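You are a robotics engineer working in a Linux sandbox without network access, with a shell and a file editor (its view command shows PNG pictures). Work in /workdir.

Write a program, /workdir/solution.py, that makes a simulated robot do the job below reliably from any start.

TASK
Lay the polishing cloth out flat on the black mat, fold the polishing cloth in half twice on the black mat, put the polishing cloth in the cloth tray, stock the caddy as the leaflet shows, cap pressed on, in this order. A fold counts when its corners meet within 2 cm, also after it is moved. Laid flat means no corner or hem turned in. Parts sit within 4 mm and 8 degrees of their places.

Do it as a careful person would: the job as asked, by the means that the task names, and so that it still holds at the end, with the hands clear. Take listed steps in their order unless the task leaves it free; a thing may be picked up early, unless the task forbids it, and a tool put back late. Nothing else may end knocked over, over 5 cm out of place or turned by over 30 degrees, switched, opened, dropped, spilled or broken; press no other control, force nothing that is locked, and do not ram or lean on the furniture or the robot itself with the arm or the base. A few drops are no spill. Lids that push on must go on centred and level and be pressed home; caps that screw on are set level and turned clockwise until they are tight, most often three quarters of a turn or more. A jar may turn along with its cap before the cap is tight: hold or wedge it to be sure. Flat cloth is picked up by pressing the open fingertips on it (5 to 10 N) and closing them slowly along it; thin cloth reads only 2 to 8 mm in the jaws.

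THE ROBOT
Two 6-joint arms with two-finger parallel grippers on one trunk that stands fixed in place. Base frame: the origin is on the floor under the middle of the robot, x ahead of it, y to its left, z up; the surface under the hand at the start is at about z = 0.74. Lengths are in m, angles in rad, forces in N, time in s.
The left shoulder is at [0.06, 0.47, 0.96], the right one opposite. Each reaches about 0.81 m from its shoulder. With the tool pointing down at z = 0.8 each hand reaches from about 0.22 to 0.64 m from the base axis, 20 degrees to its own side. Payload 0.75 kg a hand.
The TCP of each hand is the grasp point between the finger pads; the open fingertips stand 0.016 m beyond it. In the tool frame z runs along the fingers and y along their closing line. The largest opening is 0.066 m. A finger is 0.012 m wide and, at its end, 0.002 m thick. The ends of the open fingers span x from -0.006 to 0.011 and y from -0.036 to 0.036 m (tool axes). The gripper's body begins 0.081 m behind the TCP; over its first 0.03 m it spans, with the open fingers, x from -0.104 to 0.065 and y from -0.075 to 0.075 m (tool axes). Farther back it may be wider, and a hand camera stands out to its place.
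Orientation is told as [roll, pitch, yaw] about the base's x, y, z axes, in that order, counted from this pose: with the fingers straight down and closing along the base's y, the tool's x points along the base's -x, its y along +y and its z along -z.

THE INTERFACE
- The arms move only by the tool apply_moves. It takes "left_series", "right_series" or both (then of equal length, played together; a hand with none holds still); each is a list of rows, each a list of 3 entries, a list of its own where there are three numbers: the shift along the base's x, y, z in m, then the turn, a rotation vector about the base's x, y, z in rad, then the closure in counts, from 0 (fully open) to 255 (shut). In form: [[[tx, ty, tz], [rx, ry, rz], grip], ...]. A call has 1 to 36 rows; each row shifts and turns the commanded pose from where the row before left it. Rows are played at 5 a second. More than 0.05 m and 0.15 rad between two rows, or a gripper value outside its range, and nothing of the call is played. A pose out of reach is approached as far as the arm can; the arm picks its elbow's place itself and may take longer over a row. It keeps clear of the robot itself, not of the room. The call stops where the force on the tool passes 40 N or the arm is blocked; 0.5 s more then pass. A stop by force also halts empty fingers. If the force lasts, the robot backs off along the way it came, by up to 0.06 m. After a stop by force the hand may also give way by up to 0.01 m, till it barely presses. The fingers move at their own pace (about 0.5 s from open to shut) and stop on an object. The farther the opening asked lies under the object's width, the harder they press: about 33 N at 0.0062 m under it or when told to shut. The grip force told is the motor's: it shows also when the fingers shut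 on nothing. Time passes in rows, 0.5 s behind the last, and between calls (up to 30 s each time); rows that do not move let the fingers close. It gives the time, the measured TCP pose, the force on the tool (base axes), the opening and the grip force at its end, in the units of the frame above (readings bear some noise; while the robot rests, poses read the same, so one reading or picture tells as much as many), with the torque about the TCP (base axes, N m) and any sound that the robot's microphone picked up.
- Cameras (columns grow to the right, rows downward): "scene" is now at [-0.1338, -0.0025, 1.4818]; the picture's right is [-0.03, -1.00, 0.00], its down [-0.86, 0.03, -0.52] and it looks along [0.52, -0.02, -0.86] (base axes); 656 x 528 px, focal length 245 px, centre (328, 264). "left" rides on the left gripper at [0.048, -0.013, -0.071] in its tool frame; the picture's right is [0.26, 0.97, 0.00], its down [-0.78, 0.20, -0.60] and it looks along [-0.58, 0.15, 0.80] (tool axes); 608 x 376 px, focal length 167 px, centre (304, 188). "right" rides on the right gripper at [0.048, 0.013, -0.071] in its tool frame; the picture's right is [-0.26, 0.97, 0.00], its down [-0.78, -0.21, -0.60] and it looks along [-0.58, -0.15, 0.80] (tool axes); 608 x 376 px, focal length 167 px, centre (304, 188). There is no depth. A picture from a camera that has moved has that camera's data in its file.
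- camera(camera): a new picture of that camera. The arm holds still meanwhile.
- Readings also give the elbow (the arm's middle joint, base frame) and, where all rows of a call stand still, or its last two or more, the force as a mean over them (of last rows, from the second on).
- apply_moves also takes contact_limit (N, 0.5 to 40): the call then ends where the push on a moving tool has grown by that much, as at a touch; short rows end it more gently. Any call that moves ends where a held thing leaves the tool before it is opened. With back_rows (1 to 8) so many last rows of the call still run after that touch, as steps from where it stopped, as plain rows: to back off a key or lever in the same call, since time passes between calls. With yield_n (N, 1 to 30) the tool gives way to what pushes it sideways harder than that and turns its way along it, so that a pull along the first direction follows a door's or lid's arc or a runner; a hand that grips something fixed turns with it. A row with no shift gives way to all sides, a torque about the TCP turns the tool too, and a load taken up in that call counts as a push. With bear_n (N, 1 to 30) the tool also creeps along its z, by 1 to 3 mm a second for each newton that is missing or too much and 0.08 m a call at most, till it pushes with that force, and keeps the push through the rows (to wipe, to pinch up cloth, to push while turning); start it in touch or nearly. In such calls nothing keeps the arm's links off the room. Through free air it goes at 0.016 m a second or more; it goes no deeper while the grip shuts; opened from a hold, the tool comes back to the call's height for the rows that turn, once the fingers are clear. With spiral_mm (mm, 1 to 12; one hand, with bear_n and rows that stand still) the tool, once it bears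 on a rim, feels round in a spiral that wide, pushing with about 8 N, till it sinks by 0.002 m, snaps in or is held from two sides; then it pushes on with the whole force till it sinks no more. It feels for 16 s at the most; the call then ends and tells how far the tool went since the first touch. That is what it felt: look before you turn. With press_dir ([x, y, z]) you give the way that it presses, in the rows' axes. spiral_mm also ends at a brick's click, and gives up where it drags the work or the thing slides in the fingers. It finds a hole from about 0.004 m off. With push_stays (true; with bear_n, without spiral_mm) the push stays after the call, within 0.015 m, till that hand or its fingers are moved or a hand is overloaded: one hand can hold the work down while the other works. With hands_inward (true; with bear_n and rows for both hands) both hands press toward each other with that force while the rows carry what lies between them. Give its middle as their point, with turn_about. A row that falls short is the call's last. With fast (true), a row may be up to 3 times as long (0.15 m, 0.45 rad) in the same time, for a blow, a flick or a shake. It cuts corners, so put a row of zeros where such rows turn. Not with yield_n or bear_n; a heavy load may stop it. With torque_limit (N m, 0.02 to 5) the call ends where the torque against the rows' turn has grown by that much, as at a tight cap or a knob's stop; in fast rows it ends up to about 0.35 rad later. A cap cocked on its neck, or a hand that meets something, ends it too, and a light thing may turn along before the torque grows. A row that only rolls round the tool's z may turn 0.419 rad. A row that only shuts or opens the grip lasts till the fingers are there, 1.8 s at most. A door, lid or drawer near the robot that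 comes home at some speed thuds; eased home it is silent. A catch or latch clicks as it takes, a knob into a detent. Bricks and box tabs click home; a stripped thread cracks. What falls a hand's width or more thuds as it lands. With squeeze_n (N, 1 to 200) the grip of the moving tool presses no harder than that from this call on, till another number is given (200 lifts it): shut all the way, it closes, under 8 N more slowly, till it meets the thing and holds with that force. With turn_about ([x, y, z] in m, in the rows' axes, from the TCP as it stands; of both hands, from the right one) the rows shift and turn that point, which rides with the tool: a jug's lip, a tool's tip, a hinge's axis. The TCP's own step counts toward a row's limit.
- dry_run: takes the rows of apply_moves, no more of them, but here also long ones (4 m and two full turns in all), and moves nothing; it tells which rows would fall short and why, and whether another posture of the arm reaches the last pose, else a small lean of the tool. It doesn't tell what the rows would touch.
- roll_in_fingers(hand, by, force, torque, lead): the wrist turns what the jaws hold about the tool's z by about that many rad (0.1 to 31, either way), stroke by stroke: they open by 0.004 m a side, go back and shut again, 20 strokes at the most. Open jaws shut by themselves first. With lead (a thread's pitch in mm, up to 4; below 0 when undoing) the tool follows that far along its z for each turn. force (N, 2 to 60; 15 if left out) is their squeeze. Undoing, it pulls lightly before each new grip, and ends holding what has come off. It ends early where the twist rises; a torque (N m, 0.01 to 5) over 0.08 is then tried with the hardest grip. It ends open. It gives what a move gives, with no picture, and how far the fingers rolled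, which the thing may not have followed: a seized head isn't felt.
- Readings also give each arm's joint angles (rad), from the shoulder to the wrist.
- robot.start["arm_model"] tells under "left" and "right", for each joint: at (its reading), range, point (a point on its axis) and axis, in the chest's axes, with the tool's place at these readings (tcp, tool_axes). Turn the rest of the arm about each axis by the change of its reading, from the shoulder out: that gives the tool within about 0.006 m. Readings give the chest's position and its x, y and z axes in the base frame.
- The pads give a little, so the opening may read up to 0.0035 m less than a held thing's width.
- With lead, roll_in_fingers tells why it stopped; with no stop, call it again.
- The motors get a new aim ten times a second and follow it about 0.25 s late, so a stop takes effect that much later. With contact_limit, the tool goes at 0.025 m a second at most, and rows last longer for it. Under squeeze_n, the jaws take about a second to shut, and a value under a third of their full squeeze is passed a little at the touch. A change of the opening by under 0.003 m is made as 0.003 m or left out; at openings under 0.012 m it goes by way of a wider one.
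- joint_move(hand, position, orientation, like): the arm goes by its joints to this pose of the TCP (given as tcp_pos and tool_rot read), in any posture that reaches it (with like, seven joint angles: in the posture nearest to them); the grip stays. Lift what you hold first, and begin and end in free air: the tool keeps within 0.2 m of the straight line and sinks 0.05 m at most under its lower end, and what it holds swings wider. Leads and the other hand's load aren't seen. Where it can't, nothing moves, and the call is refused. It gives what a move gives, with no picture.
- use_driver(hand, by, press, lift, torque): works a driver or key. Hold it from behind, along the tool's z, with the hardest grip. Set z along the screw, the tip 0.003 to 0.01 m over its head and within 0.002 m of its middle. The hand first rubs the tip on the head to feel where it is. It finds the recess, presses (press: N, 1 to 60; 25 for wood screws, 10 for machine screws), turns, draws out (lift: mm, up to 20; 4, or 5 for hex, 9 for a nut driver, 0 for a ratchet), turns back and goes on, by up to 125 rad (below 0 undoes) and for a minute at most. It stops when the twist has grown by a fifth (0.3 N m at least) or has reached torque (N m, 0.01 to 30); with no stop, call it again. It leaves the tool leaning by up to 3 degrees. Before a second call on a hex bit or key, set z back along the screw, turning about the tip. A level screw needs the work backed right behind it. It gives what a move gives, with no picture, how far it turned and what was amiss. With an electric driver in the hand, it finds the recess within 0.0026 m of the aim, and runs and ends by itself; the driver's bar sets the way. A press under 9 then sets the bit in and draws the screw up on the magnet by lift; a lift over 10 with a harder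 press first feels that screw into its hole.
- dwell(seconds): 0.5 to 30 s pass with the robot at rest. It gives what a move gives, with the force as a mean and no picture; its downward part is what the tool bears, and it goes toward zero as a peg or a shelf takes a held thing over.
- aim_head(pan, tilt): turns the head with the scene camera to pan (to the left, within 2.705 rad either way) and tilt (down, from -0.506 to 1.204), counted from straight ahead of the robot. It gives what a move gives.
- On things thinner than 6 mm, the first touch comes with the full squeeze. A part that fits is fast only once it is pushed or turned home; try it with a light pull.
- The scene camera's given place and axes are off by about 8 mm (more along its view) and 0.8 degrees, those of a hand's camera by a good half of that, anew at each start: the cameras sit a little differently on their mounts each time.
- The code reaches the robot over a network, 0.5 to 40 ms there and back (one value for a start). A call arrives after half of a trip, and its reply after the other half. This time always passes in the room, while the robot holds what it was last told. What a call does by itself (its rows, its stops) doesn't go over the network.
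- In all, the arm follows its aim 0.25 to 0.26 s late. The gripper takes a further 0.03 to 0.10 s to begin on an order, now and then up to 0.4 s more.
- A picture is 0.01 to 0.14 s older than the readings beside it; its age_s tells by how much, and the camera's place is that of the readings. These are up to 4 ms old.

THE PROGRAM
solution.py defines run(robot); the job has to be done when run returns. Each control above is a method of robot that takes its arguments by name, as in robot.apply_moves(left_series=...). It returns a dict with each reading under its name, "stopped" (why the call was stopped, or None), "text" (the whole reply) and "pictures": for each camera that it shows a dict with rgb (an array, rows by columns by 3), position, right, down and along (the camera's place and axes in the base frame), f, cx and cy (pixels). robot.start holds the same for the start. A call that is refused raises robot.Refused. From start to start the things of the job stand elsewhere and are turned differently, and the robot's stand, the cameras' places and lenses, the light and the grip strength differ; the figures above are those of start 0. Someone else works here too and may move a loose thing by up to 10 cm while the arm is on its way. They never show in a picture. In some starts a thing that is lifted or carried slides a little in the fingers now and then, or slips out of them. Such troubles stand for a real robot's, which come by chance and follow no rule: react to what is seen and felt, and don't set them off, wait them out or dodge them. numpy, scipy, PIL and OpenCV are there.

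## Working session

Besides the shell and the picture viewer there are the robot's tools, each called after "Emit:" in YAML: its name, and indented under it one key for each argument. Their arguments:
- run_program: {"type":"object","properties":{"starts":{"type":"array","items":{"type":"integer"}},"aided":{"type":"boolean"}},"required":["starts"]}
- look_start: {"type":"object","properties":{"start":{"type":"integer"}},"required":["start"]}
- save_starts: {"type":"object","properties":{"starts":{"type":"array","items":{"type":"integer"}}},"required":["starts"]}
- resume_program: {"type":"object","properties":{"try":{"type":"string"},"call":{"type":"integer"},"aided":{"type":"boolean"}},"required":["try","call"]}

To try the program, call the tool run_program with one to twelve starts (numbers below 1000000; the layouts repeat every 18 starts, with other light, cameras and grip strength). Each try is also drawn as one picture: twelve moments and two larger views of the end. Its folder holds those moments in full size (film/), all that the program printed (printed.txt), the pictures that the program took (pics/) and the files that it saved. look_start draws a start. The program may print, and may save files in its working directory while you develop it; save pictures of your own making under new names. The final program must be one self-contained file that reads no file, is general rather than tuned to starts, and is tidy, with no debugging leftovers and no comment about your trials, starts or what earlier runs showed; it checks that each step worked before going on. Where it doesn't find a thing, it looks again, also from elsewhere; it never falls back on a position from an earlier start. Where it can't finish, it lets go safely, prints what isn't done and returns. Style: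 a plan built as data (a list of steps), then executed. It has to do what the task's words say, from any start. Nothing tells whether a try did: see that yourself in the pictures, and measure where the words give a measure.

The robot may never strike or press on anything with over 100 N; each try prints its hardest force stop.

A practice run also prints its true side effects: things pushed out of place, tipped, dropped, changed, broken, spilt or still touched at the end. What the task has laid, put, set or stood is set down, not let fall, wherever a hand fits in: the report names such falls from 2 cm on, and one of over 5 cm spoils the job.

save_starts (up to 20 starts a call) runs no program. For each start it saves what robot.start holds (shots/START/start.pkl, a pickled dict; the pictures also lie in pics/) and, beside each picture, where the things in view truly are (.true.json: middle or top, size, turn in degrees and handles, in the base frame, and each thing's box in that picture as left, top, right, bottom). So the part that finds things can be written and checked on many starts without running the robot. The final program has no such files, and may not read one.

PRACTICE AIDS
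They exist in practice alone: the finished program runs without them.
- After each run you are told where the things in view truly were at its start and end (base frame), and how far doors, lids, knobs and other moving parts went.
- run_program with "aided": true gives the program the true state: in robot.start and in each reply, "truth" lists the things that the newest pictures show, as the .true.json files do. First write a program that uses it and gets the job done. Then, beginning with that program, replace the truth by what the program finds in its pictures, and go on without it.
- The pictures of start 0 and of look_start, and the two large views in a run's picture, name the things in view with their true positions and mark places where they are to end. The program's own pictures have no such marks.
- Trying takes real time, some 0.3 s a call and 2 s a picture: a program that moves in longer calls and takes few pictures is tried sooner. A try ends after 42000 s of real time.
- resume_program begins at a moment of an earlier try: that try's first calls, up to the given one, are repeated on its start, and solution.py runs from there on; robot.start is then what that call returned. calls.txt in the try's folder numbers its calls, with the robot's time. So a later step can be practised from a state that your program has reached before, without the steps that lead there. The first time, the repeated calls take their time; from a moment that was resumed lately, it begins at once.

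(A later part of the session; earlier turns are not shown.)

```bash
cd /workdir; cat dev/src/60_stock.py; cat dev/dbg.py dev/xh.py dev/yc.py dev/y2.py
```

```text
# ---------------------------------------------------------------- stocking the caddy

# Where the hands look for a thing that the head does not see.
LOOKOUTS = (("right", 0.58, -0.42), ("right", 0.42, -0.52), ("right", 0.42, -0.12), ("left", 0.48, 0.08),
            ("left", 0.52, 0.33), ("right", 0.72, -0.42))
CAP_FORCE = 29.0


def floor_at(job, point):
    tray, yaw = job.tray
    if np.abs((point - tray) @ rot_z(yaw))[:2].max() < TRAY_SIDE / 2 - 0.005:
        return TRAY_FLOOR
    return MAT_TOP if job.room.mat_margin(point) > 0 else TABLE


def spot_part(job, view, kind, near=None):
    """A loose part in a picture: anywhere on the table, or else near a place."""
    room = job.room

    def allowed(point):
        if near is not None:
            return apart(point, near) < 0.03
        return (room.near < point[0] < room.far and room.right < point[1] < room.left
                and box_gaps(point[None], *job.leaflet)[0] > 0)

    return find_part(view, kind, lambda point: floor_at(job, point), allowed)


def look_at(job, arm, point, yaw, height=CLEAR_HEIGHT):
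    """A picture of a point, taken between the open fingers with their tips at this height."""
    arm.grip = 0
    for lean in np.arange(0.0, 0.9, 0.1):
        axes = turn(lean * np.cross(heading(arm.outward(point)), UP)) @ tool_axes(yaw)
        ray = axes @ [-0.25, 0.0, 1.0]
        camera = point + ray * (height + (axes @ (arm.mount[0] - FINGERTIP))[2] - point[2]) / ray[2]
        pose = camera - axes @ arm.mount[0], axes
        if arm.strain(pose) < 1.2:
            return job.look_from(arm, pose)
    raise Failed(f"a place is out of the {arm.name} arm's reach")


def take_stock(job):
    """Finds the tray, the leaflet, the loose parts and roughly the caddy in the head's picture."""
    view = job.overview()
    job.tray, job.leaflet = find_tray(view, job.room), find_leaflet(view, job.room)
    loose = {kind: spot_part(job, view, kind) for kind in KINDS if kind not in job.stocked}
    job.parts = {kind: part for kind, part in loose.items() if part}
    return rough_caddy(view, job.room)


def inspect_caddy(job, rough, kind):
    """Measures the caddy with the left hand's camera, and tells whether the part sits in its place."""
    arm = job.rig.left
    for guess, spin in itertools.product([caddy for caddy in (rough, job.caddy) if caddy], (0.0, 0.6, -0.6)):
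        outward = arm.outward(guess.middle)
        yaw = outward + wrap(2 * (guess.yaw + np.pi / 2 - outward)) / 2 + spin
        view = look_at(job, arm, guess.middle + WELL_RIM * UP, yaw)
        caddy, score = fit_caddy(view, guess, job.stocked, BOTTLE if kind is CAP else kind)
        probe_caddy(job, view, caddy, score)
        if score > 0.33:
            job.caddy, seat = caddy, caddy.seat(kind)
            job.parts.update({done: caddy.seat(done) for done in job.stocked})
            seen = find_part(view, kind, lambda _: seat.foot[2], lambda point: apart(point, seat.foot) < 0.02, False)
            probe_seat(job, view, seat, seen)
            return seen is not None and apart(seen.foot, seat.foot) < 0.0045
    raise Failed("the caddy is not in view")


def search(job, kind):
    for hand, x, y in LOOKOUTS:
        arm, point = job.rig.arms[hand], np.array([x, y, TABLE])
        if part := spot_part(job, look_at(job, arm, point, arm.outward(point), TABLE + 0.2), kind):
            return part
    raise Failed(f"the {kind.name} is not in view")


def reversed_part(part):
    return Part(part.kind, part.at(part.kind.height), -part.axis)


def find_open_end(job, cap):
    """Looks at a lying cap from both ends, and gives it with its foot at the open one."""
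    arm, evidence = job.rig.left, 0.0
    for way in (-1, 1):
        yaw = arm.outward(cap.foot)
        axes = tool_axes(yaw + 0.75 * wrap(bearing(-way * cap.axis) - yaw))
        middle = cap.at(CAP.height / 2)
        view = job.look_from(arm, arm.within_reach(at_height(middle + 0.05 * way * cap.axis, TABLE + 0.045), axes))
        seen = spot_part(job, view, CAP, middle)
        if seen is None or seen.upright:
            raise Failed("the cap is not where it was")
        cap = seen if seen.axis @ cap.axis > 0 else reversed_part(seen)
        evidence += hollowness(view, cap)
        probe_cap(job, view, cap, evidence)
    if abs(evidence) < 0.12:
        raise Failed("the cap's open end is not in view")
    return cap if evidence > 0 else reversed_part(cap)


def pick(job, move):
    """Looks at the part from just above, grips it, and gives its place in the tool's frame;
    None where it needs a new plan."""
    rig, arm, part = job.rig, move.arm, move.part
    kind, grip = part.kind, part.at(part.kind.grip_height)
    top = part.at(kind.height)[2] if part.upright else grip[2] + kind.radius
    arm.grip = closure(opening_for(kind))
    view = job.look_from(arm, raised(move.pick, min(top, grip[2] + 0.04) + 0.03))
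    seen = spot_part(job, view, kind, grip)
    probe_seen(job, view, kind, seen)
    if seen is None:
        raise Failed(f"the {kind.name} is not where it was")
    job.parts[kind] = seen = reversed_part(seen) if kind is CAP and seen.axis @ part.axis < -0.5 else seen
    if apart(seen.at(kind.grip_height), grip) > 0.008 or seen.axis @ part.axis < np.cos(0.2):
        return None
    axes = turn(np.cross(part.axis, seen.axis)) @ move.pick[1]
    pose = seen.at(kind.grip_height) - axes @ GRIP_POINT, axes
    if rig.follow({arm: [(pose[0] + 0.015 * UP, axes), pose]}, 0.012):
        raise Failed("a hand struck something")
    rig.settle({arm: pose}, 0.001, 3)
    rig.stand({arm: [255] * 8}, squeeze_n=kind.squeeze)
    place, axes = arm.pose
    axis = seen.axis @ axes
    by_ends = abs(axis[1]) > 0.7
    if not 0.7 < arm.width / (kind.height if by_ends else 2 * kind.radius) < 1.15:
        let_go(rig, arm)
        raise Failed(f"the {kind.name} is not in the fingers")
    axis = unit(axis * ([0, 1, 0] if by_ends else [1, 0, 1]))
    return Part(kind, (seen.at(kind.grip_height) - place) @ axes * [1, 0, 1] - kind.grip_height * axis, axis)


def pose_for(held, goal, axes):
    """The tool's pose near `axes` that puts the held part at the goal."""
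    if goal.upright:
        axes = turn(np.cross(axes @ held.axis, UP)) @ axes
    height = 0.0 if goal.upright else held.kind.grip_height
    return goal.at(height) - axes @ held.at(height), axes


class Slipped(Failed):
    """A part has left the fingers."""


def haul(rig, arm, poses, pace):
    """Moves a gripped part through the poses."""
    width = arm.width
    stopped = rig.follow({arm: poses}, pace)
    if arm.width < 0.6 * width or "left the tool" in (stopped or ""):
        raise Slipped("a part slipped out of the fingers")
    if stopped:
        raise Failed("a hand struck something")


def let_go(rig, arm):
    rig.stand({arm: [closure(min(OPENING, arm.width + 0.012))] * 3})
    rig.follow({arm: [(arm.place + 0.03 * UP, arm.pose[1])]}, 0.015)


def set_down(job, arm, held, pose):
    haul(job.rig, arm, [(pose[0] + 0.008 * UP, pose[1])], 0.015)
    haul(job.rig, arm, [(pose[0] - 0.001 * UP, pose[1])], 0.004)
    probe_held(job, arm, held, 'down')


def hover(rig, arm, pose, height):
    above = pose[0] + height * UP, pose[1]
    haul(rig, arm, [above], 0.012)
    rig.settle({arm: above}, 0.0005, 4)


def insert(job, arm, held, pose):
    """Lowers a part into its well, feeling round for it where the rim is in the way."""
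    rig, depth = job.rig, entry_depth(held.kind)
    hover(rig, arm, pose, depth + 0.004)
    probe_held(job, arm, held, 'above', True)
    haul(rig, arm, [(pose[0] + (depth - 0.009) * UP, pose[1])], 0.004)
    if (arm.place - pose[0])[2] > depth - 0.003:
        note('SPIRAL', mm(arm.place - pose[0] - depth * UP))
        rig.stand({arm: [arm.grip] * 10}, bear_n=4, spiral_mm=5, press_dir=[0, 0, -1])
    haul(rig, arm, [(at_height(arm.place, pose[0][2] - 0.001), pose[1])], 0.006)
    probe_held(job, arm, held, 'in', True)
    if (arm.place - pose[0])[2] > depth / 2:
        raise Failed(f"the {held.kind.name} does not go into its well")


def press_home(job, arm, offset):
    for force in (CAP_FORCE / 2, CAP_FORCE):
        job.rig.press([arm], force, offset)
    job.cap_pressed = arm.force[2] > 0.8 * CAP_FORCE
    job.rig.ease([arm])


def put_cap_on(job, arm, held, pose):
    hover(job.rig, arm, pose, entry_depth(CAP) + 0.004)
    probe_held(job, arm, held, 'above', True)
    haul(job.rig, arm, [(pose[0] - 0.002 * UP, pose[1])], 0.005)
    probe_held(job, arm, held, 'on', True)
    if (arm.place - pose[0])[2] > 0.007:
        raise Failed("the cap does not go over the nozzle")
    press_home(job, arm, GRIP_POINT)


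def press_loose_cap(job):
    """Presses a cap that sits loose on the bottle with the shut fingertips."""
    arm, top = job.rig.left, job.caddy.seat(CAP).at(CAP.height)
    arm.grip = 255
    pose = arm.within_reach(top + 0.006 * UP, tool_axes(arm.outward(top)))
    job.approach(arm, pose)
    job.rig.settle({arm: pose})
    press_home(job, arm, FINGERTIP)


def bring(job, move, finish):
    """Carries a part along its planned way, and back where it cannot be left at the end. Tells whether it moved."""
    rig, arm = job.rig, move.arm
    held = pick(job, move)
    if held is None:
        return False
    level = move.route[0][0][2]
    try:
        haul(rig, arm, [(at_height(arm.place, level), arm.pose[1])], 0.015)
        haul(rig, arm, move.route[1:], 0.025)
        finish(job, arm, held, pose_for(held, move.goal, move.place[1]))
    except Slipped:
        raise
    except Failed:
        rig.ease([arm])
        haul(rig, arm, [(at_height(arm.place, level), arm.pose[1])], 0.015)
        nearest = int(np.argmin([apart(place, arm.place) for place, _ in move.route]))
        haul(rig, arm, move.route[nearest::-1], 0.025)
        set_down(job, arm, held, pose_for(held, move.part, move.pick[1]))
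        raise
    finally:
        let_go(rig, arm)
    job.parts[held.kind] = move.goal
    return True


def next_move(job, kind):
    """The way into the caddy where the left hand can take it, or else to the mat between the arms."""
    rig, part = job.rig, job.parts[kind]
    if kind is CAP and not part.upright and any(apart(part.foot, goal.foot) < 0.04 and abs(part.axis @ goal.axis) > 0.9
                                                for goal in relay_goals(job, kind, True)):
        job.parts[kind] = part = find_open_end(job, part)
        if move := plan_move(job, rig.left, part, [job.caddy.seat(kind)], entry_depth(kind)):
            return move, put_cap_on
    if kind is not CAP and part.upright:
        if move := plan_move(job, rig.left, part, [job.caddy.seat(kind)], entry_depth(kind)):
            return move, insert
    arms = sorted(rig.arms.values(), key=lambda arm: apart(arm.shoulder, part.foot))
    for lying, arm in itertools.product((True,) if kind is CAP else (False, True), arms):
        if move := plan_move(job, arm, part, relay_goals(job, kind, lying)):
            return move, set_down
    raise Failed(f"no hand can take the {kind.name} where it is")


def stock(job, kind):
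    """Puts one part in its place, and looks that it sits there."""
    for _ in range(8):
        try:
            if inspect_caddy(job, take_stock(job), kind):
                if kind is not CAP or job.cap_pressed:
                    job.stocked.append(kind)
                    return
                press_loose_cap(job)
                continue
            if kind not in job.parts:
                job.parts[kind] = search(job, kind)
            for _ in range(5):
                move, finish = next_move(job, kind)
                if bring(job, move, finish) and finish is not set_down:
                    break
        except Failed as trouble:
            print(f"Looking again for the {kind.name}: {trouble}.")
    raise Failed(f"the {kind.name} is not in its place")


import pickle, time, os
np.set_printoptions(precision=4, suppress=True, linewidth=170)
TRUTH = {}
NCALL = [0]
def note_truth(r):
    for t in r.get('truth') or []:
        TRUTH[t['name'] + ('*' if 'top' in t else '')] = t
class Spy:
    def __init__(self, robot):
        self.robot, self.start, self.Refused = robot, robot.start, robot.Refused
        note_truth(robot.start)
    def __getattr__(self, name):
        def f(**kw):
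            r = getattr(self.robot, name)(**kw)
            NCALL[0] += 1
            note_truth(r)
            for l in r.get('text', '').splitlines():
                if 'sound' in l or 'heard' in l or 'click' in l: print('   [call %d %s]' % (NCALL[0], l[:80]))
            if r.get('stopped') and 'left the tool' not in r['stopped']: print('   [call %d stopped: %s]' % (NCALL[0], str(r['stopped'])[:150]))
            return r
        return f
def mine(job, p):
    m = TRUTH['black mat*']['top']
    return job.room.mat + (np.asarray(p) - m) @ rot_z(job.room.mat_yaw).T
def cloth_truth(job, tag=''):
    t = TRUTH['polishing cloth']
    c = mine(job, t['own_corners'])
    print(tag, 'call', NCALL[0], 'open', t['lies_open'], 'top', t['top_z'], 'corners', np.round(c, 3).tolist(), 'clock %.0f' % (time.time() - T0))
    return c
def save_state(job):
    r = job.rig
    d = {k: v for k, v in vars(job).items() if k not in ('rig', 'room')}
    pickle.dump((job.room.numbers, r.scene_error, {h: (a.error, a.mount, a.lead, a.grip) for h, a in r.arms.items()}, TRUTH, NCALL[0]), open('state%d.pkl' % NCALL[0], 'wb'))
def load_state(robot, path):
    room, se, arms, tr, NCALL[0] = pickle.load(open(path, 'rb'))
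    TRUTH.update(tr)
    rb = Spy(robot)
    st = dict(pickle.load(open('/workdir/shots/0/start.pkl', 'rb')))
    real = rb.start
    rb.start = st
    job = Job(rb)
    job.room, job.rig.scene_error = Room(room), se
    for h, a in job.rig.arms.items():
        a.error, a.mount, a.lead, a.grip = arms[h]
        if 'left_width' in real: a.read(real)
    job.rig.call('dwell', seconds=0.5)
    return job
T0 = time.time()
def run(robot):
    import traceback
    try: main(robot)
    except Exception as e:
        print('ERR', repr(e), [f'{f.name}:{f.lineno}' for f in traceback.extract_tb(e.__traceback__)][1:])
def mm(v): return (np.asarray(v) * 1e3).round().astype(int).tolist()
def note(*a): print(' ', *a)
PEEK = [False]
def peek(rig):
    if PEEK[0]:
        rig.look(); print('   corners', [mm(np.array(c) - [0, 0, .742]) for c in TRUTH['polishing cloth']['own_corners']])
def variant():
    for i in range(100):
        try:
            os.close(os.open('/workdir/v/lock%d' % i, os.O_CREAT | os.O_EXCL)); return i
        except FileExistsError: pass
def tip_pose(tip, axes): return tip - axes @ FINGERTIP, axes
VIEWS = []
def keep(job, tag, view):
    VIEWS.append(dict(tag=tag, rgb=view.rgb, f=view.f, centre=view.centre, place=view.place, axes=view.axes, arm=view.arm and view.arm.name,
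                      tool=view.arm and view.arm.pose, width=view.arm and view.arm.width, room=job.room.numbers,
                      truth={k: dict(t, mine=mine(job, t['centre'])) for k, t in TRUTH.items() if isinstance(t, dict) and 'centre' in t}))
    pickle.dump(VIEWS, open('views.pkl', 'wb'))
    return view
def true_at(job, name): return mine(job, TRUTH[name]['centre'])
def m1(v): return (np.asarray(v) * 1e3).round(1).tolist()
LINE = []
def say(*a): LINE.append(' '.join(map(str, a)))
def flush(): print(' ', ' | '.join(LINE)); LINE.clear()
def probe_caddy(job, view, caddy, score):
    keep(job, 'caddy', view); t = TRUTH['cleaning caddy']
    say('cad', *mm(caddy.middle - true_at(job, 'cleaning caddy'))[:2], '%.0f' % np.degrees(wrap(caddy.yaw - np.radians(t['yaw']))), 's%.2f' % score)
def probe_seat(job, view, seat, seen):
    if seen: say('seat', *mm(seen.foot - seat.foot)[:2])
def probe_cap(job, view, cap, evidence):
    keep(job, 'capend', view); say('end %.2f' % evidence)
def probe_seen(job, view, kind, seen):
    keep(job, 'hover ' + kind.name, view)
    say(view.arm.name[0].upper() + 'c%d' % NCALL[0], *(mm(seen.at(kind.height / 2) - true_at(job, kind.name))[:2] + ['' if seen.upright else 'ly'] if seen else ['NONE']))
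def probe_held(job, arm, held, tag, seat=False):
    kind = held.kind
    if tag == 'down' or tag == 'on' or tag == 'in': return
    keep(job, tag + ' ' + kind.name, job.rig.look(arm)); VIEWS[-1]['held'] = (held.foot, held.axis)
    place, axes = arm.pose; t = TRUTH[kind.name]; true = true_at(job, kind.name)
    say(tag, *mm(true - place - axes @ held.at(kind.height / 2)), 't%d' % t['tilt'])
def seated(job):
    job.overview(); c = TRUTH['cleaning caddy']; cd = Caddy(at_height(c['centre'], c['foot_top_z'][0]), np.radians(c['yaw']))
    note('END', *['%s %s t%d' % (k.name[-4:], mm(np.array(TRUTH[k.name]['centre']) - cd.seat(k).at(k.height / 2)), TRUTH[k.name]['tilt']) for k in KINDS if k.name in TRUTH])
def main(robot):
    job = JOB[0] = Job(Spy(robot)); survey(job)
    for kind in KINDS:
        try: stock(job, kind)
        finally: flush()
    seated(job)
```

```bash
cd /workdir; cat dev/xc.py dev/x36.py; sed -i 's/if score > 0.33:/if score > 0.5:/' dev/src/60_stock.py; python3 dev/build.py dbg.py xh.py xc.py yc.py y2.py; rm -f v/lock*
```

```text
def report(job, cl, on_mat): pass
QUIET = []; W = [0]; JOB = [None]; ORDER = [None]; C0 = [None]; STAGE = ['']
def truth(job=None): return mine(JOB[0], TRUTH['polishing cloth']['own_corners'])[ORDER[0] or [0, 1, 2, 3]]
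def set_order():
    """nl, nr, fr, fl of the flat cloth"""
    ORDER[0] = None; c = truth(); m = c.mean(0)
    ORDER[0] = [int(np.argmax((c - m) @ d)) for d in ([-1, 1, 0], [-1, -1, 0], [1, -1, 0], [1, 1, 0])]; TRUTH['order'] = ORDER[0]
def gaps(tag):
    c = truth()
    if STAGE[0] in ('f1', 'turn'):
        print(tag, 'L', mm(c[3] - c[0])[:2], 'R', mm(c[2] - c[1])[:2], 'len', mm([apart(c[0], c[1]), apart(c[2], c[3])]))
    else:
        c = c[[3, 0, 1, 2]]; d = c - c.mean(0)
        if STAGE[0] in ('face', 'tidy', 'tray'): d = d @ rot_z(np.pi / 2)
        W[0] = mm(max(np.linalg.norm(a - b) for a in c for b in c))
        print(tag, 'x', *mm(d[:, 0]), 'y', *mm(d[:, 1]), *(['z'] + mm(c[:, 2] - MAT_TOP) if 'hang' in tag else []), 'WORST' if 'free' in tag else 'worst', W[0])
def probe(rig, tag, holds=None):
    if STAGE[0] == 'f1': return
    if tag == 'before':
        C0[0] = c = truth(); return
    rig.look()
    if tag == 'pinch': d = truth() - C0[0]; print(' gather low', *mm(d[[0, 1], 0]), 'top', *mm(d[[3, 2], 0]))
    else: gaps(' ' + tag)
def stage(job, name, step):
    STAGE[0] = name; step(job); view = job.overview()
    if name in ():
        cl = Cloth(view, job.room, MAT_TOP + .003); c = truth(); m = (c[2] + c[3]) / 2; w = unit(at_height(m - cl.centre, 0)); w = unit(np.cross(UP, c[2] - c[3])) * np.sign(np.cross(UP, c[2] - c[3]) @ w)
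        print(' bulge', mm([(cl.rim(at_height(p - .04 * w, MAT_TOP), w) - m) @ w for p in np.linspace(c[3], c[2], 7)[1:-1]]), 'sides', mm(cl.sides), 'yaw %.2f' % cl.yaw)
    if name == 'flat': set_order()
    elif name in QUIET: pass
    else: gaps('%s c%d free' % (name, NCALL[0]))
    save_state(job)
def resume(robot, path):
    job = JOB[0] = load_state(robot, '/workdir/runs/' + path); ORDER[0] = TRUTH.get('order'); return job
LB = ((0.0, 0.150, 1.0), (0.05, 0.132, 1.0), (0.10, 0.108, 0.9), (0.15, 0.07, 0.6), (0.20, 0.025, 0.4), (0.22, 0.014, 0.3), (0.30, 0.012, 0.0))
B = {'lay': LB, 'from': .60}
SETS = [dict(), B, dict(inner2=.024), dict(inner2=.024, **B)]
def main(robot):
    V = variant() % len(SETS); P.update(SETS[V]); print('V', V); QUIET.extend(['f1', 'face'])
    job = JOB[0] = Job(Spy(robot)); survey(job)
    for name, step in (('flat', lay_flat), ('f1', fold_once), ('turn', turn_strip), ('f2', fold_again), ('face', face_tray), ('tidy', tidy), ('tray', put_in_tray)):
        stage(job, name, step)
        if W[0] > 45: break
```

Emit:
run_program:
  starts: [193,194,195,196,197,198,200,204,206,207,209,210]
  aided: true

```text
start 193: the program ran to its end; ended at 372 s after 254 calls; force stops 0; side effects: none; picture: runs/088_start193/film.png
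truly, at the start (base frame, m): polishing cloth middle [0.355, 0.367, 0.74], its own corners [[0.24, 0.557, 0.741], [0.191, 0.264, 0.702], [0.462, 0.185, 0.742], [0.533, 0.479, 0.741]], 100% lying open; black mat top [0.455, -0.05, 0.742], turned -90.0 degrees; cloth tray top [0.408, -0.308, 0.745], turned 87.0 degrees; cleaning caddy middle [0.537, 0.284, 0.756], turned -101.0 degrees; dropper bottle middle [0.512, -0.464, 0.78], turned 158.0 degrees; dust blower middle [0.656, -0.552, 0.797], turned 6.0 degrees; swab tube middle [0.441, -0.505, 0.78], turned -87.0 degrees; dropper cap middle [0.684, -0.435, 0.75], turned 91.0 degrees; cloth tray middle [0.408, -0.308, 0.753], turned 87.0 degrees
truly, at the end (base frame, m): polishing cloth middle [0.355, 0.367, 0.74], its own corners [[0.24, 0.557, 0.741], [0.191, 0.264, 0.702], [0.462, 0.185, 0.742], [0.533, 0.479, 0.741]], 100% lying open; black mat top [0.455, -0.05, 0.742], turned -90.0 degrees; cloth tray top [0.408, -0.308, 0.745], turned 87.0 degrees; cleaning caddy middle [0.537, 0.284, 0.756], turned -101.0 degrees; dropper bottle middle [0.547, 0.335, 0.792], turned 161.0 degrees; dust blower middle [0.536, 0.279, 0.809], turned 84.0 degrees; swab tube middle [0.525, 0.227, 0.792], turned -92.0 degrees; dropper cap middle [0.547, 0.335, 0.826], turned 162.0 degrees; cloth tray middle [0.408, -0.308, 0.753], turned 87.0 degrees
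  cad 0 0 0 s0.90 | Rc46 0 -1  | Lc60 0 0  | above 1 1 0 t0 | cad -1 0 1 s0.71 | seat 2 1
   [call 137 heard: snap]
  cad 0 1 -0 s0.87 | Rc95 1 -2 ly | end 0.02 | end -1.05 | Lc122 -1 -1 ly | above -1 -3 -4 t1 | cad 0 1 -0 s0.90 | seat -3 -1
  cad 0 1 0 s0.90 | Rc160 0 0  | Lc176 0 0  | above 0 -1 -1 t0 | cad 0 0 0 s0.79 | seat 0 0
  cad 0 1 -0 s0.88 | Rc211 1 -2  | Lc228 0 0  | above 0 0 1 t2 | cad -1 1 -1 s0.58 | seat 2 0
  END ttle [0, -1, 0] t0  cap [0, -1, 0] t0 ower [0, -1, 0] t0 tube [-1, 1, 0] t0

start 194: the program ran to its end; ended at 391 s after 256 calls; force stops 0; side effects: none; picture: runs/088_start194/film.png
truly, at the start (base frame, m): polishing cloth middle [0.339, 0.299, 0.74], its own corners [[0.195, 0.463, 0.726], [0.191, 0.161, 0.712], [0.479, 0.142, 0.745], [0.492, 0.444, 0.741]], 100% lying open; black mat top [0.455, -0.05, 0.742], turned -90.0 degrees; cloth tray top [0.373, -0.397, 0.744], turned -94.0 degrees; cleaning caddy middle [0.558, 0.228, 0.757], turned 66.0 degrees; dropper bottle middle [0.442, -0.601, 0.78], turned -68.0 degrees; dust blower middle [0.59, -0.461, 0.797], turned 141.0 degrees; swab tube middle [0.623, -0.374, 0.78], turned 97.0 degrees; dropper cap middle [0.529, -0.528, 0.75], turned -117.0 degrees; cloth tray middle [0.373, -0.397, 0.752], turned -94.0 degrees
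truly, at the end (base frame, m): polishing cloth middle [0.339, 0.299, 0.74], its own corners [[0.195, 0.463, 0.726], [0.191, 0.161, 0.712], [0.479, 0.142, 0.745], [0.492, 0.444, 0.741]], 100% lying open; black mat top [0.455, -0.05, 0.742], turned -90.0 degrees; cloth tray top [0.373, -0.397, 0.744], turned -94.0 degrees; cleaning caddy middle [0.553, 0.226, 0.757], turned 63.0 degrees; dropper bottle middle [0.529, 0.179, 0.794], turned -171.0 degrees; dust blower middle [0.555, 0.231, 0.81], turned 140.0 degrees; swab tube middle [0.581, 0.279, 0.793], turned 97.0 degrees; dropper cap middle [0.529, 0.18, 0.828], turned -31.0 degrees; cloth tray middle [0.373, -0.397, 0.752], turned -94.0 degrees
  SPIRAL [1, -1, -2]
  cad 0 0 -1 s0.92 | Rc46 -1 0  | Lc62 0 -1  | above 0 0 0 t1 | cad 0 0 -1 s0.74 | seat 1 -2
   [call 137 heard: snap]
  cad 1 0 -0 s0.93 | Rc97 0 0 ly | end 1.16 | end 1.18 | Lc124 1 1 ly | above -1 1 1 t1 | cad 1 0 -0 s0.93 | seat -1 1
  cad 1 0 -1 s0.94 | Rc161 -1 1  | Lc178 0 0  | above 0 -1 0 t1 | cad 0 0 -0 s0.79 | seat -1 0
  cad 1 -1 -0 s0.95 | Rc213 0 1  | Lc230 0 0  | above -1 -1 0 t0 | cad 0 1 0 s0.70 | seat 2 0
  END ttle [0, 0, 2] t1  cap [0, 1, 2] t1 ower [0, 1, 1] t1 tube [1, 1, 1] t1

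start 195: the program ran to its end; ended at 391 s after 260 calls; force stops 0; side effects: none; picture: runs/088_start195/film.png
truly, at the start (base frame, m): polishing cloth middle [0.346, 0.282, 0.74], its own corners [[0.213, 0.46, 0.741], [0.192, 0.161, 0.704], [0.47, 0.111, 0.744], [0.513, 0.411, 0.741]], 100% lying open; black mat top [0.455, -0.05, 0.742], turned -90.0 degrees; cloth tray top [0.393, -0.436, 0.744], turned -88.0 degrees; cleaning caddy middle [0.597, 0.25, 0.756], turned 102.0 degrees; dropper bottle middle [0.652, -0.333, 0.78], turned -154.0 degrees; dust blower middle [0.711, -0.5, 0.797], turned -66.0 degrees; swab tube middle [0.629, -0.405, 0.78], turned 26.0 degrees; dropper cap middle [0.553, -0.335, 0.75], turned 77.0 degrees; cloth tray middle [0.393, -0.436, 0.752], turned -88.0 degrees
truly, at the end (base frame, m): polishing cloth middle [0.346, 0.282, 0.74], its own corners [[0.213, 0.46, 0.741], [0.192, 0.161, 0.704], [0.47, 0.111, 0.744], [0.513, 0.411, 0.741]], 100% lying open; black mat top [0.455, -0.05, 0.742], turned -90.0 degrees; cloth tray top [0.393, -0.436, 0.744], turned -88.0 degrees; cleaning caddy middle [0.597, 0.25, 0.756], turned 102.0 degrees; dropper bottle middle [0.608, 0.197, 0.792], turned -123.0 degrees; dust blower middle [0.595, 0.255, 0.811], turned 12.0 degrees; swab tube middle [0.584, 0.306, 0.792], turned 26.0 degrees; dropper cap middle [0.608, 0.197, 0.826], turned 120.0 degrees; cloth tray middle [0.393, -0.436, 0.752], turned -88.0 degrees
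  SPIRAL [1, -1, -2]
   [call 77 stopped: stopped in row 10 (left hand): it sank and bears again, or is held from two sides; the commanded pose is now the measured one]
  cad 0 -1 0 s0.90 | Rc46 0 0  | Lc63 1 0  | above -1 1 0 t0 | cad -1 0 -1 s0.70 | seat 1 -1
   [call 143 heard: snap]
  cad 0 -1 0 s0.90 | Rc98 0 1 ly | Rc103 1 -1 ly | end -0.05 | end -1.02 | Lc128 -2 -2 ly | above 0 -1 1 t1 | cad 1 -1 1 s0.88 | seat -2 -1
  cad 0 -1 -0 s0.88 | Rc167 -1 0  | Lc182 0 0  | above 1 0 0 t1 | cad 0 -1 0 s0.79 | seat 0 1
  cad 0 -1 -0 s0.92 | Rc217 0 0  | Lc234 1 1  | above 0 -1 0 t1 | cad -1 -1 1 s0.58 | seat 2 0
  END ttle [0, -1, 0] t0  cap [0, -1, 0] t0 ower [-1, 1, 2] t4 tube [-1, -1, 0] t0

start 196: the program ran to its end; ended at 380 s after 258 calls; force stops 0; side effects: none; picture: runs/088_start196/film.png
truly, at the start (base frame, m): polishing cloth middle [0.349, 0.298, 0.741], its own corners [[0.213, 0.473, 0.741], [0.188, 0.173, 0.714], [0.477, 0.131, 0.744], [0.514, 0.428, 0.741]], 100% lying open; black mat top [0.455, -0.05, 0.742], turned -90.0 degrees; cloth tray top [0.378, -0.414, 0.744], turned -90.0 degrees; cleaning caddy middle [0.566, 0.367, 0.756], turned -122.0 degrees; dropper bottle middle [0.564, -0.343, 0.78], turned -120.0 degrees; dust blower middle [0.555, -0.435, 0.797], turned -102.0 degrees; swab tube middle [0.662, -0.397, 0.78], turned -64.0 degrees; dropper cap middle [0.672, -0.5, 0.75], turned 95.0 degrees
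truly, at the end (base frame, m): polishing cloth middle [0.349, 0.298, 0.741], its own corners [[0.213, 0.473, 0.741], [0.188, 0.173, 0.714], [0.477, 0.131, 0.744], [0.514, 0.428, 0.741]], 100% lying open; black mat top [0.455, -0.05, 0.742], turned -90.0 degrees; cloth tray top [0.378, -0.414, 0.744], turned -90.0 degrees; cleaning caddy middle [0.566, 0.367, 0.756], turned -122.0 degrees; dropper bottle middle [0.594, 0.412, 0.792], turned -120.0 degrees; dust blower middle [0.563, 0.363, 0.809], turned -57.0 degrees; swab tube middle [0.534, 0.317, 0.792], turned -70.0 degrees; dropper cap middle [0.594, 0.412, 0.826], turned 166.0 degrees; cloth tray middle [0.378, -0.414, 0.752], turned -90.0 degrees
  cad -1 0 0 s0.80 | Rc46 0 0  | Lc63 1 1  | above 1 -1 0 t0 | cad -1 1 1 s0.63 | seat 1 -1
   [call 140 heard: snap]
  cad 0 0 0 s0.82 | Rc98 1 0 ly | end -0.01 | end -0.93 | Lc125 -1 -1 ly | above 0 -2 -1 t1 | cad 0 0 0 s0.79 | seat 0 0
  cad 0 0 -0 s0.75 | Rc163 -1 0  | Lc180 0 0  | above 1 0 0 t0 | cad -1 0 0 s0.70 | seat -1 0
  cad 0 0 0 s0.81 | Rc215 1 0  | Lc232 2 1  | above 0 -1 1 t1 | cad 1 1 1 s0.60 | seat -3 -1
  END ttle [0, 0, 0] t0  cap [0, 0, 0] t0 ower [-1, 0, 0] t0 tube [-1, 0, 0] t0

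start 197: the program ran to its end; ended at 454 s after 300 calls; force stops 0; side effects: none; picture: runs/088_start197/film.png
truly, at the start (base frame, m): polishing cloth middle [0.363, 0.294, 0.754], its own corners [[0.311, 0.366, 0.741], [0.277, 0.201, 0.745], [0.458, 0.208, 0.755], [0.456, 0.375, 0.741]], 37% lying open; black mat top [0.455, -0.05, 0.742], turned -90.0 degrees; cloth tray top [0.405, -0.427, 0.744], turned -105.0 degrees; cleaning caddy middle [0.559, 0.204, 0.757], turned 107.0 degrees; dropper bottle middle [0.753, -0.406, 0.78], turned -103.0 degrees; dust blower middle [0.599, -0.289, 0.797], turned 49.0 degrees; swab tube middle [0.665, -0.5, 0.78], turned 71.0 degrees; dropper cap middle [0.749, -0.347, 0.75], turned 21.0 degrees; cloth tray middle [0.405, -0.427, 0.752], turned -105.0 degrees
truly, at the end (base frame, m): polishing cloth middle [0.363, 0.294, 0.754], its own corners [[0.311, 0.366, 0.741], [0.277, 0.201, 0.745], [0.458, 0.208, 0.755], [0.456, 0.375, 0.741]], 37% lying open; black mat top [0.455, -0.05, 0.742], turned -90.0 degrees; cloth tray top [0.405, -0.427, 0.744], turned -105.0 degrees; cleaning caddy middle [0.559, 0.205, 0.757], turned 107.0 degrees; dropper bottle middle [0.574, 0.155, 0.794], turned -104.0 degrees; dust blower middle [0.557, 0.21, 0.811], turned 81.0 degrees; swab tube middle [0.542, 0.261, 0.793], turned 71.0 degrees; dropper cap middle [0.574, 0.156, 0.828], turned 119.0 degrees; cloth tray middle [0.405, -0.427, 0.752], turned -105.0 degrees
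  SPIRAL [1, -1, -1]
   [call 77 stopped: stopped in row 10 (left hand): it sank and bears again, or is held from two sides; the commanded pose is now the measured one]
  cad 0 0 0 s0.89 | Rc46 1 0  | Lc62 1 0  | above 0 0 1 t0 | cad -1 -1 -1 s0.70 | seat 2 1
Looking again for the dropper cap: the cap does not go over the nozzle.
   [call 182 heard: snap]
  cad 0 0 1 s0.87 | Rc98 2 1 ly | end -0.04 | end -1.07 | Lc125 0 -1 ly | above 0 0 -6 t0 | cad 0 0 1 s0.87 | end 0.84 | end 0.84 | Lc167 -1 -2 ly | above -1 0 0 t1 | cad 0 0 0 s0.87 | seat -2 1
  cad 0 0 1 s0.87 | Rc205 0 1  | Lc222 0 1  | above 1 0 0 t0 | cad -1 -1 0 s0.78 | seat 0 2
  cad 0 -1 0 s0.92 | Rc257 0 0  | Lc274 1 0  | above -1 1 0 t0 | cad -1 0 1 s0.61 | seat 2 1
  END ttle [0, 0, 2] t1  cap [0, 1, 2] t1 ower [-1, 1, 2] t1 tube [0, 0, 1] t1

start 198: the program ran to its end; ended at 417 s after 283 calls; force stops 0; side effects: none; picture: runs/088_start198/film.png
truly, at the start (base frame, m): polishing cloth middle [0.363, 0.294, 0.754], its own corners [[0.311, 0.366, 0.741], [0.277, 0.201, 0.745], [0.458, 0.208, 0.755], [0.456, 0.375, 0.741]], 37% lying open; black mat top [0.455, -0.05, 0.742], turned -90.0 degrees; cloth tray top [0.365, -0.395, 0.744], turned -90.0 degrees; cleaning caddy middle [0.516, 0.227, 0.757], turned -81.0 degrees; dropper bottle middle [0.533, -0.288, 0.78], turned 96.0 degrees; dust blower middle [0.644, -0.338, 0.797], turned 45.0 degrees; swab tube middle [0.545, -0.378, 0.78], turned -37.0 degrees; dropper cap middle [0.367, -0.574, 0.75], turned 5.0 degrees; cloth tray middle [0.365, -0.395, 0.752], turned -90.0 degrees
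truly, at the end (base frame, m): polishing cloth middle [0.363, 0.294, 0.754], its own corners [[0.311, 0.366, 0.741], [0.277, 0.201, 0.745], [0.458, 0.208, 0.755], [0.456, 0.375, 0.741]], 37% lying open; black mat top [0.455, -0.05, 0.742], turned -90.0 degrees; cloth tray top [0.365, -0.395, 0.744], turned -90.0 degrees; cleaning caddy middle [0.516, 0.227, 0.757], turned -81.0 degrees; dropper bottle middle [0.508, 0.28, 0.792], turned 95.0 degrees; dust blower middle [0.516, 0.225, 0.811], turned 60.0 degrees; swab tube middle [0.524, 0.171, 0.794], turned -38.0 degrees; dropper cap middle [0.508, 0.281, 0.826], turned 72.0 degrees; cloth tray middle [0.365, -0.395, 0.752], turned -90.0 degrees
  cad 0 0 0 s0.89 | Rc46 0 0  | Lc60 1 0  | above 0 1 1 t1 | cad -1 0 1 s0.68 | seat 1 1
Looking again for the dropper cap: the cap is not where it was.
   [call 168 heard: snap]
  cad 0 1 -0 s0.87 | Rc95 0 -2 ly | cad 0 0 0 s0.89 | Rc124 1 0 ly | end 1.22 | end 1.22 | Lc151 0 -1 ly | above 0 -1 1 t1 | cad 0 1 0 s0.87 | seat -1 1
  cad 0 1 -0 s0.89 | Rc189 0 -1  | Lc206 1 -1  | above 0 1 0 t1 | cad 0 0 -0 s0.79 | seat -1 1
  cad 0 1 0 s0.92 | Rc241 0 -1  | Lc257 1 0  | above -2 1 1 t1 | cad -1 0 -0 s0.61 | seat 2 1
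  END ttle [0, 1, 0] t1  cap [0, 2, 0] t1 ower [-1, 2, 2] t1 tube [-1, 2, 2] t1

start 200: the program ran to its end; ended at 396 s after 257 calls; force stops 0; side effects: none; picture: runs/088_start200/film.png
truly, at the start (base frame, m): polishing cloth middle [0.363, 0.294, 0.754], its own corners [[0.311, 0.366, 0.741], [0.277, 0.201, 0.745], [0.458, 0.208, 0.755], [0.456, 0.375, 0.741]], 37% lying open; black mat top [0.455, -0.05, 0.742], turned -90.0 degrees; cloth tray top [0.396, -0.436, 0.744], turned -90.0 degrees; cleaning caddy middle [0.557, 0.181, 0.757], turned -103.0 degrees; dropper bottle middle [0.67, -0.318, 0.78], turned 177.0 degrees; dust blower middle [0.609, -0.573, 0.797], turned 76.0 degrees; swab tube middle [0.404, -0.581, 0.78], turned -71.0 degrees; dropper cap middle [0.636, -0.372, 0.75], turned -178.0 degrees; cloth tray middle [0.396, -0.436, 0.752], turned -90.0 degrees
truly, at the end (base frame, m): polishing cloth middle [0.363, 0.294, 0.754], its own corners [[0.311, 0.366, 0.741], [0.277, 0.201, 0.745], [0.458, 0.208, 0.755], [0.456, 0.375, 0.741]], 37% lying open; black mat top [0.455, -0.05, 0.742], turned -90.0 degrees; cloth tray top [0.396, -0.436, 0.744], turned -90.0 degrees; cleaning caddy middle [0.556, 0.181, 0.757], turned -102.0 degrees; dropper bottle middle [0.567, 0.234, 0.792], turned 105.0 degrees; dust blower middle [0.556, 0.179, 0.811], turned -149.0 degrees; swab tube middle [0.544, 0.125, 0.795], turned -40.0 degrees; dropper cap middle [0.567, 0.235, 0.826], turned 152.0 degrees; cloth tray middle [0.396, -0.436, 0.752], turned -90.0 degrees
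  cad 0 0 0 s0.91 | Rc46 -1 -1  | Lc63 0 0  | above 0 1 0 t0 | cad -1 0 1 s0.73 | seat 2 0
   [call 140 heard: snap]
  cad 0 0 -0 s0.91 | Rc98 0 -1 ly | end 0.02 | end -1.16 | Lc125 -1 0 ly | above -1 -1 0 t0 | cad 1 0 -0 s0.89 | seat -1 2
  cad 0 1 -0 s0.92 | Rc163 -1 -1  | Lc179 -1 0  | above 1 0 0 t0 | cad 0 1 -0 s0.78 | seat 1 1
  SPIRAL [3, -2, 0]
   [call 245 stopped: stopped in row 10 (left hand): it sank and bears again, or is held from two sides; the commanded pose is now the measured one]
  cad 1 0 -0 s0.94 | Rc214 1 -1  | Lc230 1 -1  | above 0 1 1 t3 | cad 0 0 0 s0.64 | seat 2 0
  END ttle [0, 1, 0] t1  cap [0, 2, 0] t1 ower [1, 2, 2] t1 tube [0, 1, 3] t1

start 204: the program ran to its end; ended at 400 s after 269 calls; force stops 0; side effects: none; picture: runs/088_start204/film.png
truly, at the start (base frame, m): polishing cloth middle [0.333, 0.284, 0.739], its own corners [[0.195, 0.444, 0.712], [0.194, 0.141, 0.707], [0.476, 0.131, 0.744], [0.481, 0.433, 0.741]], 100% lying open; black mat top [0.455, -0.05, 0.742], turned -90.0 degrees; cloth tray top [0.365, -0.395, 0.744], turned -90.0 degrees; cleaning caddy middle [0.591, 0.314, 0.756], turned 40.0 degrees; dropper bottle middle [0.611, -0.399, 0.78], turned -141.0 degrees; dust blower middle [0.501, -0.579, 0.797], turned -57.0 degrees; swab tube middle [0.602, -0.299, 0.78], turned -66.0 degrees; dropper cap middle [0.647, -0.464, 0.75], turned -48.0 degrees; cloth tray middle [0.365, -0.395, 0.752], turned -90.0 degrees
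truly, at the end (base frame, m): polishing cloth middle [0.333, 0.284, 0.739], its own corners [[0.195, 0.444, 0.712], [0.194, 0.141, 0.707], [0.476, 0.131, 0.744], [0.481, 0.433, 0.741]], 100% lying open; black mat top [0.455, -0.05, 0.742], turned -90.0 degrees; cloth tray top [0.365, -0.395, 0.744], turned -90.0 degrees; cleaning caddy middle [0.591, 0.314, 0.756], turned 40.0 degrees; dropper bottle middle [0.55, 0.28, 0.792], turned -141.0 degrees; dust blower middle [0.594, 0.317, 0.809], turned 78.0 degrees; swab tube middle [0.635, 0.351, 0.792], turned -72.0 degrees; dropper cap middle [0.55, 0.28, 0.826], turned -32.0 degrees; cloth tray middle [0.365, -0.395, 0.752], turned -90.0 degrees
  cad 0 1 0 s0.91 | Rc46 0 0  | Lc63 0 0  | above 0 0 1 t0 | cad -1 1 -1 s0.69 | seat 2 -1
Looking again for the dropper cap: the dropper cap is not where it was.
   [call 155 heard: snap]
  cad -1 1 1 s0.90 | Rc97 NONE | cad -1 0 0 s0.90 | Rc109 2 1 ly | Rc114 2 0 ly | end 0.90 | end 0.79 | Lc141 1 1 ly | above 0 1 1 t0 | cad 0 0 1 s0.91 | seat -1 0
  cad 0 0 0 s0.91 | Rc178 -1 1  | Lc194 0 0  | above 1 -1 0 t0 | cad -1 1 0 s0.81 | seat 0 0
  cad -1 1 0 s0.94 | Rc227 0 0  | Lc244 0 -1  | above 0 1 0 t0 | cad -1 1 1 s0.67 | seat 1 -2
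  END ttle [-1, 0, 0] t0  cap [-1, 0, 0] t0 ower [0, 0, 0] t0 tube [-1, -1, 0] t0

start 206: the program ran to its end; ended at 412 s after 257 calls; force stops 0; side effects: none; picture: runs/088_start206/film.png
truly, at the start (base frame, m): polishing cloth middle [0.363, 0.347, 0.741], its own corners [[0.224, 0.52, 0.741], [0.193, 0.219, 0.736], [0.493, 0.181, 0.742], [0.525, 0.482, 0.741]], 100% lying open; black mat top [0.455, -0.05, 0.742], turned -90.0 degrees; cloth tray top [0.375, -0.396, 0.744], turned -87.0 degrees; cleaning caddy middle [0.609, 0.339, 0.756], turned 52.0 degrees; dropper bottle middle [0.566, -0.418, 0.78], turned 56.0 degrees; dust blower middle [0.505, -0.565, 0.797], turned -72.0 degrees; swab tube middle [0.727, -0.376, 0.78], turned 8.0 degrees; dropper cap middle [0.556, -0.346, 0.75], turned 36.0 degrees; cloth tray middle [0.375, -0.396, 0.752], turned -87.0 degrees
truly, at the end (base frame, m): polishing cloth middle [0.363, 0.347, 0.741], its own corners [[0.224, 0.52, 0.741], [0.193, 0.219, 0.736], [0.493, 0.181, 0.742], [0.525, 0.482, 0.741]], 100% lying open; black mat top [0.455, -0.05, 0.742], turned -90.0 degrees; cloth tray top [0.375, -0.396, 0.744], turned -87.0 degrees; cleaning caddy middle [0.614, 0.342, 0.756], turned 55.0 degrees; dropper bottle middle [0.583, 0.299, 0.792], turned 58.0 degrees; dust blower middle [0.616, 0.345, 0.809], turned 30.0 degrees; swab tube middle [0.648, 0.39, 0.792], turned 68.0 degrees; dropper cap middle [0.583, 0.299, 0.826], turned -14.0 degrees; cloth tray middle [0.375, -0.396, 0.752], turned -87.0 degrees
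  cad 1 0 0 s0.92 | Rc46 0 0  | Lc63 0 0  | above -1 0 1 t0 | cad 1 0 -0 s0.70 | seat 1 -1
   [call 140 heard: snap]
  cad 1 0 1 s0.91 | Rc96 1 1 ly | Rc101 0 1 ly | end 1.08 | end 1.01 | Lc128 2 1 ly | above -1 1 2 t0 | cad 1 0 1 s0.92 | seat 0 1
  SPIRAL [1, -1, -1]
  cad 1 -1 1 s0.90 | Rc164 -1 0  | Lc179 -1 0  | above 0 0 1 t0 | cad 1 0 1 s0.78 | seat -1 0
  cad 1 0 0 s0.93 | Rc215 1 0  | Lc232 0 -1  | above -1 0 1 t0 | cad 0 -1 1 s0.65 | seat 2 0
  END ttle [-1, 0, 0] t0  cap [-1, 0, 0] t0 ower [-1, -1, 0] t0 tube [0, 0, 0] t0

start 207: the program ran to its end; ended at 390 s after 258 calls; force stops 0; side effects: none; picture: runs/088_start207/film.png
truly, at the start (base frame, m): polishing cloth middle [0.35, 0.335, 0.74], its own corners [[0.223, 0.517, 0.741], [0.19, 0.22, 0.706], [0.468, 0.161, 0.743], [0.521, 0.458, 0.741]], 100% lying open; black mat top [0.455, -0.05, 0.742], turned -90.0 degrees; cloth tray top [0.394, -0.402, 0.744], turned -95.0 degrees; cleaning caddy middle [0.578, 0.24, 0.756], turned -138.0 degrees; dropper bottle middle [0.579, -0.333, 0.78], turned -178.0 degrees; dust blower middle [0.579, -0.467, 0.797], turned 62.0 degrees; swab tube middle [0.652, -0.556, 0.78], turned -134.0 degrees; dropper cap middle [0.582, -0.547, 0.75], turned -125.0 degrees; cloth tray middle [0.394, -0.402, 0.752], turned -95.0 degrees
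truly, at the end (base frame, m): polishing cloth middle [0.35, 0.335, 0.74], its own corners [[0.223, 0.517, 0.741], [0.19, 0.22, 0.706], [0.468, 0.161, 0.743], [0.521, 0.458, 0.741]], 100% lying open; black mat top [0.455, -0.05, 0.742], turned -90.0 degrees; cloth tray top [0.394, -0.402, 0.744], turned -95.0 degrees; cleaning caddy middle [0.578, 0.24, 0.756], turned -139.0 degrees; dropper bottle middle [0.617, 0.275, 0.792], turned -178.0 degrees; dust blower middle [0.576, 0.238, 0.809], turned 106.0 degrees; swab tube middle [0.534, 0.202, 0.792], turned -103.0 degrees; dropper cap middle [0.617, 0.275, 0.826], turned 16.0 degrees; cloth tray middle [0.394, -0.402, 0.752], turned -95.0 degrees
  SPIRAL [2, -2, -1]
   [call 78 stopped: stopped in row 10 (left hand): it sank and bears again, or is held from two sides; the commanded pose is now the measured one]
  cad 0 0 -1 s0.91 | Rc46 0 1  | Lc63 0 0  | above 0 0 1 t0 | cad -1 1 0 s0.69 | seat 1 0
   [call 143 heard: snap]
  cad 1 1 -1 s0.91 | Rc99 0 0 ly | end -0.01 | end -0.99 | Lc126 2 1 ly | above -1 0 -1 t1 | cad 0 0 -1 s0.91 | seat -3 1
  cad 1 1 -1 s0.91 | Rc164 -1 0  | Lc181 -1 0  | above 1 -1 1 t0 | cad 1 0 -1 s0.79 | seat 0 1
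  cad 1 0 -1 s0.93 | Rc216 0 0  | Lc232 -1 0  | above 0 0 1 t1 | cad 2 2 -0 s0.60 | seat -2 -2
  END ttle [-1, 0, 0] t0  cap [-1, 0, 0] t0 ower [1, 1, 0] t0 tube [0, 1, 0] t0

start 209: the program ran to its end; ended at 387 s after 254 calls; force stops 0; side effects: none; picture: runs/088_start209/film.png
truly, at the start (base frame, m): polishing cloth middle [0.35, 0.292, 0.74], its own corners [[0.216, 0.469, 0.741], [0.188, 0.169, 0.713], [0.475, 0.123, 0.742], [0.516, 0.422, 0.741]], 100% lying open; black mat top [0.455, -0.1, 0.742], turned -90.0 degrees; cloth tray top [0.373, -0.461, 0.744], turned -88.0 degrees; cleaning caddy middle [0.615, 0.242, 0.756], turned -178.0 degrees; dropper bottle middle [0.527, -0.577, 0.78], turned 100.0 degrees; dust blower middle [0.695, -0.478, 0.797], turned -38.0 degrees; swab tube middle [0.597, -0.456, 0.78], turned -54.0 degrees; dropper cap middle [0.632, -0.402, 0.75], turned -170.0 degrees; cloth tray middle [0.373, -0.461, 0.752], turned -88.0 degrees
truly, at the end (base frame, m): polishing cloth middle [0.35, 0.292, 0.74], its own corners [[0.216, 0.469, 0.741], [0.188, 0.169, 0.713], [0.475, 0.123, 0.742], [0.516, 0.422, 0.741]], 100% lying open; black mat top [0.455, -0.1, 0.742], turned -90.0 degrees; cloth tray top [0.373, -0.461, 0.744], turned -88.0 degrees; cleaning caddy middle [0.615, 0.242, 0.756], turned -178.0 degrees; dropper bottle middle [0.667, 0.244, 0.792], turned 97.0 degrees; dust blower middle [0.61, 0.243, 0.809], turned 6.0 degrees; swab tube middle [0.557, 0.24, 0.792], turned -54.0 degrees; dropper cap middle [0.667, 0.244, 0.826], turned 15.0 degrees; cloth tray middle [0.373, -0.461, 0.752], turned -88.0 degrees
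  cad 0 1 0 s0.88 | Rc46 -1 0  | Lc63 0 0  | above 1 0 1 t0 | cad 1 2 1 s0.71 | seat 0 -2
   [call 137 heard: snap]
  cad 1 0 -0 s0.90 | Rc96 1 -2 ly | end 0.95 | end 0.81 | Lc123 1 1 ly | above -1 1 1 t1 | cad 1 1 0 s0.91 | seat -2 0
  cad 0 1 -0 s0.90 | Rc160 -1 0  | Lc176 -1 2  | above 0 0 0 t0 | cad 1 1 0 s0.79 | seat -1 1
  cad 0 1 0 s0.92 | Rc211 0 0  | Lc228 0 0  | above 0 1 0 t1 | cad 0 1 -1 s0.65 | seat 1 -2
  END ttle [-1, 0, 0] t0  cap [-1, 0, 0] t0 ower [-1, 1, 0] t0 tube [1, 0, 0] t0

start 210: the program ran to its end; ended at 484 s after 311 calls; force stops 0; side effects: none; picture: runs/088_start210/film.png
truly, at the start (base frame, m): polishing cloth middle [0.349, 0.283, 0.74], its own corners [[0.189, 0.424, 0.716], [0.208, 0.123, 0.741], [0.51, 0.147, 0.742], [0.481, 0.448, 0.741]], 100% lying open; black mat top [0.455, -0.1, 0.742], turned -90.0 degrees; cloth tray top [0.368, -0.452, 0.744], turned -88.0 degrees; cleaning caddy middle [0.593, 0.322, 0.756], turned -171.0 degrees; dropper bottle middle [0.646, -0.459, 0.78], turned 123.0 degrees; dust blower middle [0.528, -0.578, 0.797], turned 176.0 degrees; swab tube middle [0.45, -0.627, 0.78], turned -31.0 degrees; dropper cap middle [0.686, -0.524, 0.75], turned -96.0 degrees; cloth tray middle [0.368, -0.452, 0.752], turned -88.0 degrees
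truly, at the end (base frame, m): polishing cloth middle [0.349, 0.283, 0.74], its own corners [[0.189, 0.424, 0.716], [0.208, 0.123, 0.741], [0.51, 0.147, 0.742], [0.481, 0.448, 0.741]], 100% lying open; black mat top [0.455, -0.1, 0.742], turned -90.0 degrees; cloth tray top [0.368, -0.452, 0.744], turned -88.0 degrees; cleaning caddy middle [0.593, 0.322, 0.756], turned -171.0 degrees; dropper bottle middle [0.645, 0.331, 0.792], turned 125.0 degrees; dust blower middle [0.59, 0.321, 0.809], turned -140.0 degrees; swab tube middle [0.372, 0.001, 0.782], turned -1.0 degrees; dropper cap middle [0.645, 0.331, 0.826], turned 15.0 degrees; cloth tray middle [0.368, -0.452, 0.752], turned -88.0 degrees; leaflet middle [0.828, 0.015, 0.873], turned -98.0 degrees
  cad 0 1 0 s0.92 | Rc46 0 -1  | Lc63 1 0  | above 0 0 -1 t0 | cad -1 1 1 s0.68 | seat 1 -1
   [call 144 heard: snap]
  cad 1 1 0 s0.89 | Rc98 1 -1 ly | Rc103 1 -1 ly | end 1.09 | end 1.04 | Lc130 2 1 ly | above -1 0 1 t1 | cad 0 1 0 s0.89 | seat -2 0
  cad 1 1 -0 s0.89 | Rc167 -1 1  | Lc184 0 0  | above 1 -1 0 t0 | cad 0 1 1 s0.80 | seat 0 0
Looking again for the swab tube: the swab tube is not where it was.
Looking again for the swab tube: the swab tube is not where it was.
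Looking again for the swab tube: the swab tube is not where it was.
Looking again for the swab tube: the swab tube is not where it was.
Looking again for the swab tube: the swab tube is not where it was.
Looking again for the swab tube: the swab tube is not where it was.
Looking again for the swab tube: the swab tube is not where it was.
Looking again for the swab tube: the swab tube is not where it was.
  cad 0 1 0 s0.94 | Rc217 -1 1  | Lc234 NONE | cad 0 1 0 s0.94 | Lc245 NONE | cad 1 1 0 s0.93 | Lc256 NONE | cad 1 1 -0 s0.92 | Lc267 NONE | cad 1 1 0 s0.93 | Lc278 NONE | cad 1 1 0 s0.92 | Lc289 NONE | cad 1 1 0 s0.92 | Lc300 NONE | cad 1 1 0 s0.94 | Lc311 NONE
ERR Failed('the swab tube is not in its place') ['main:2076', 'stock:1932']
```

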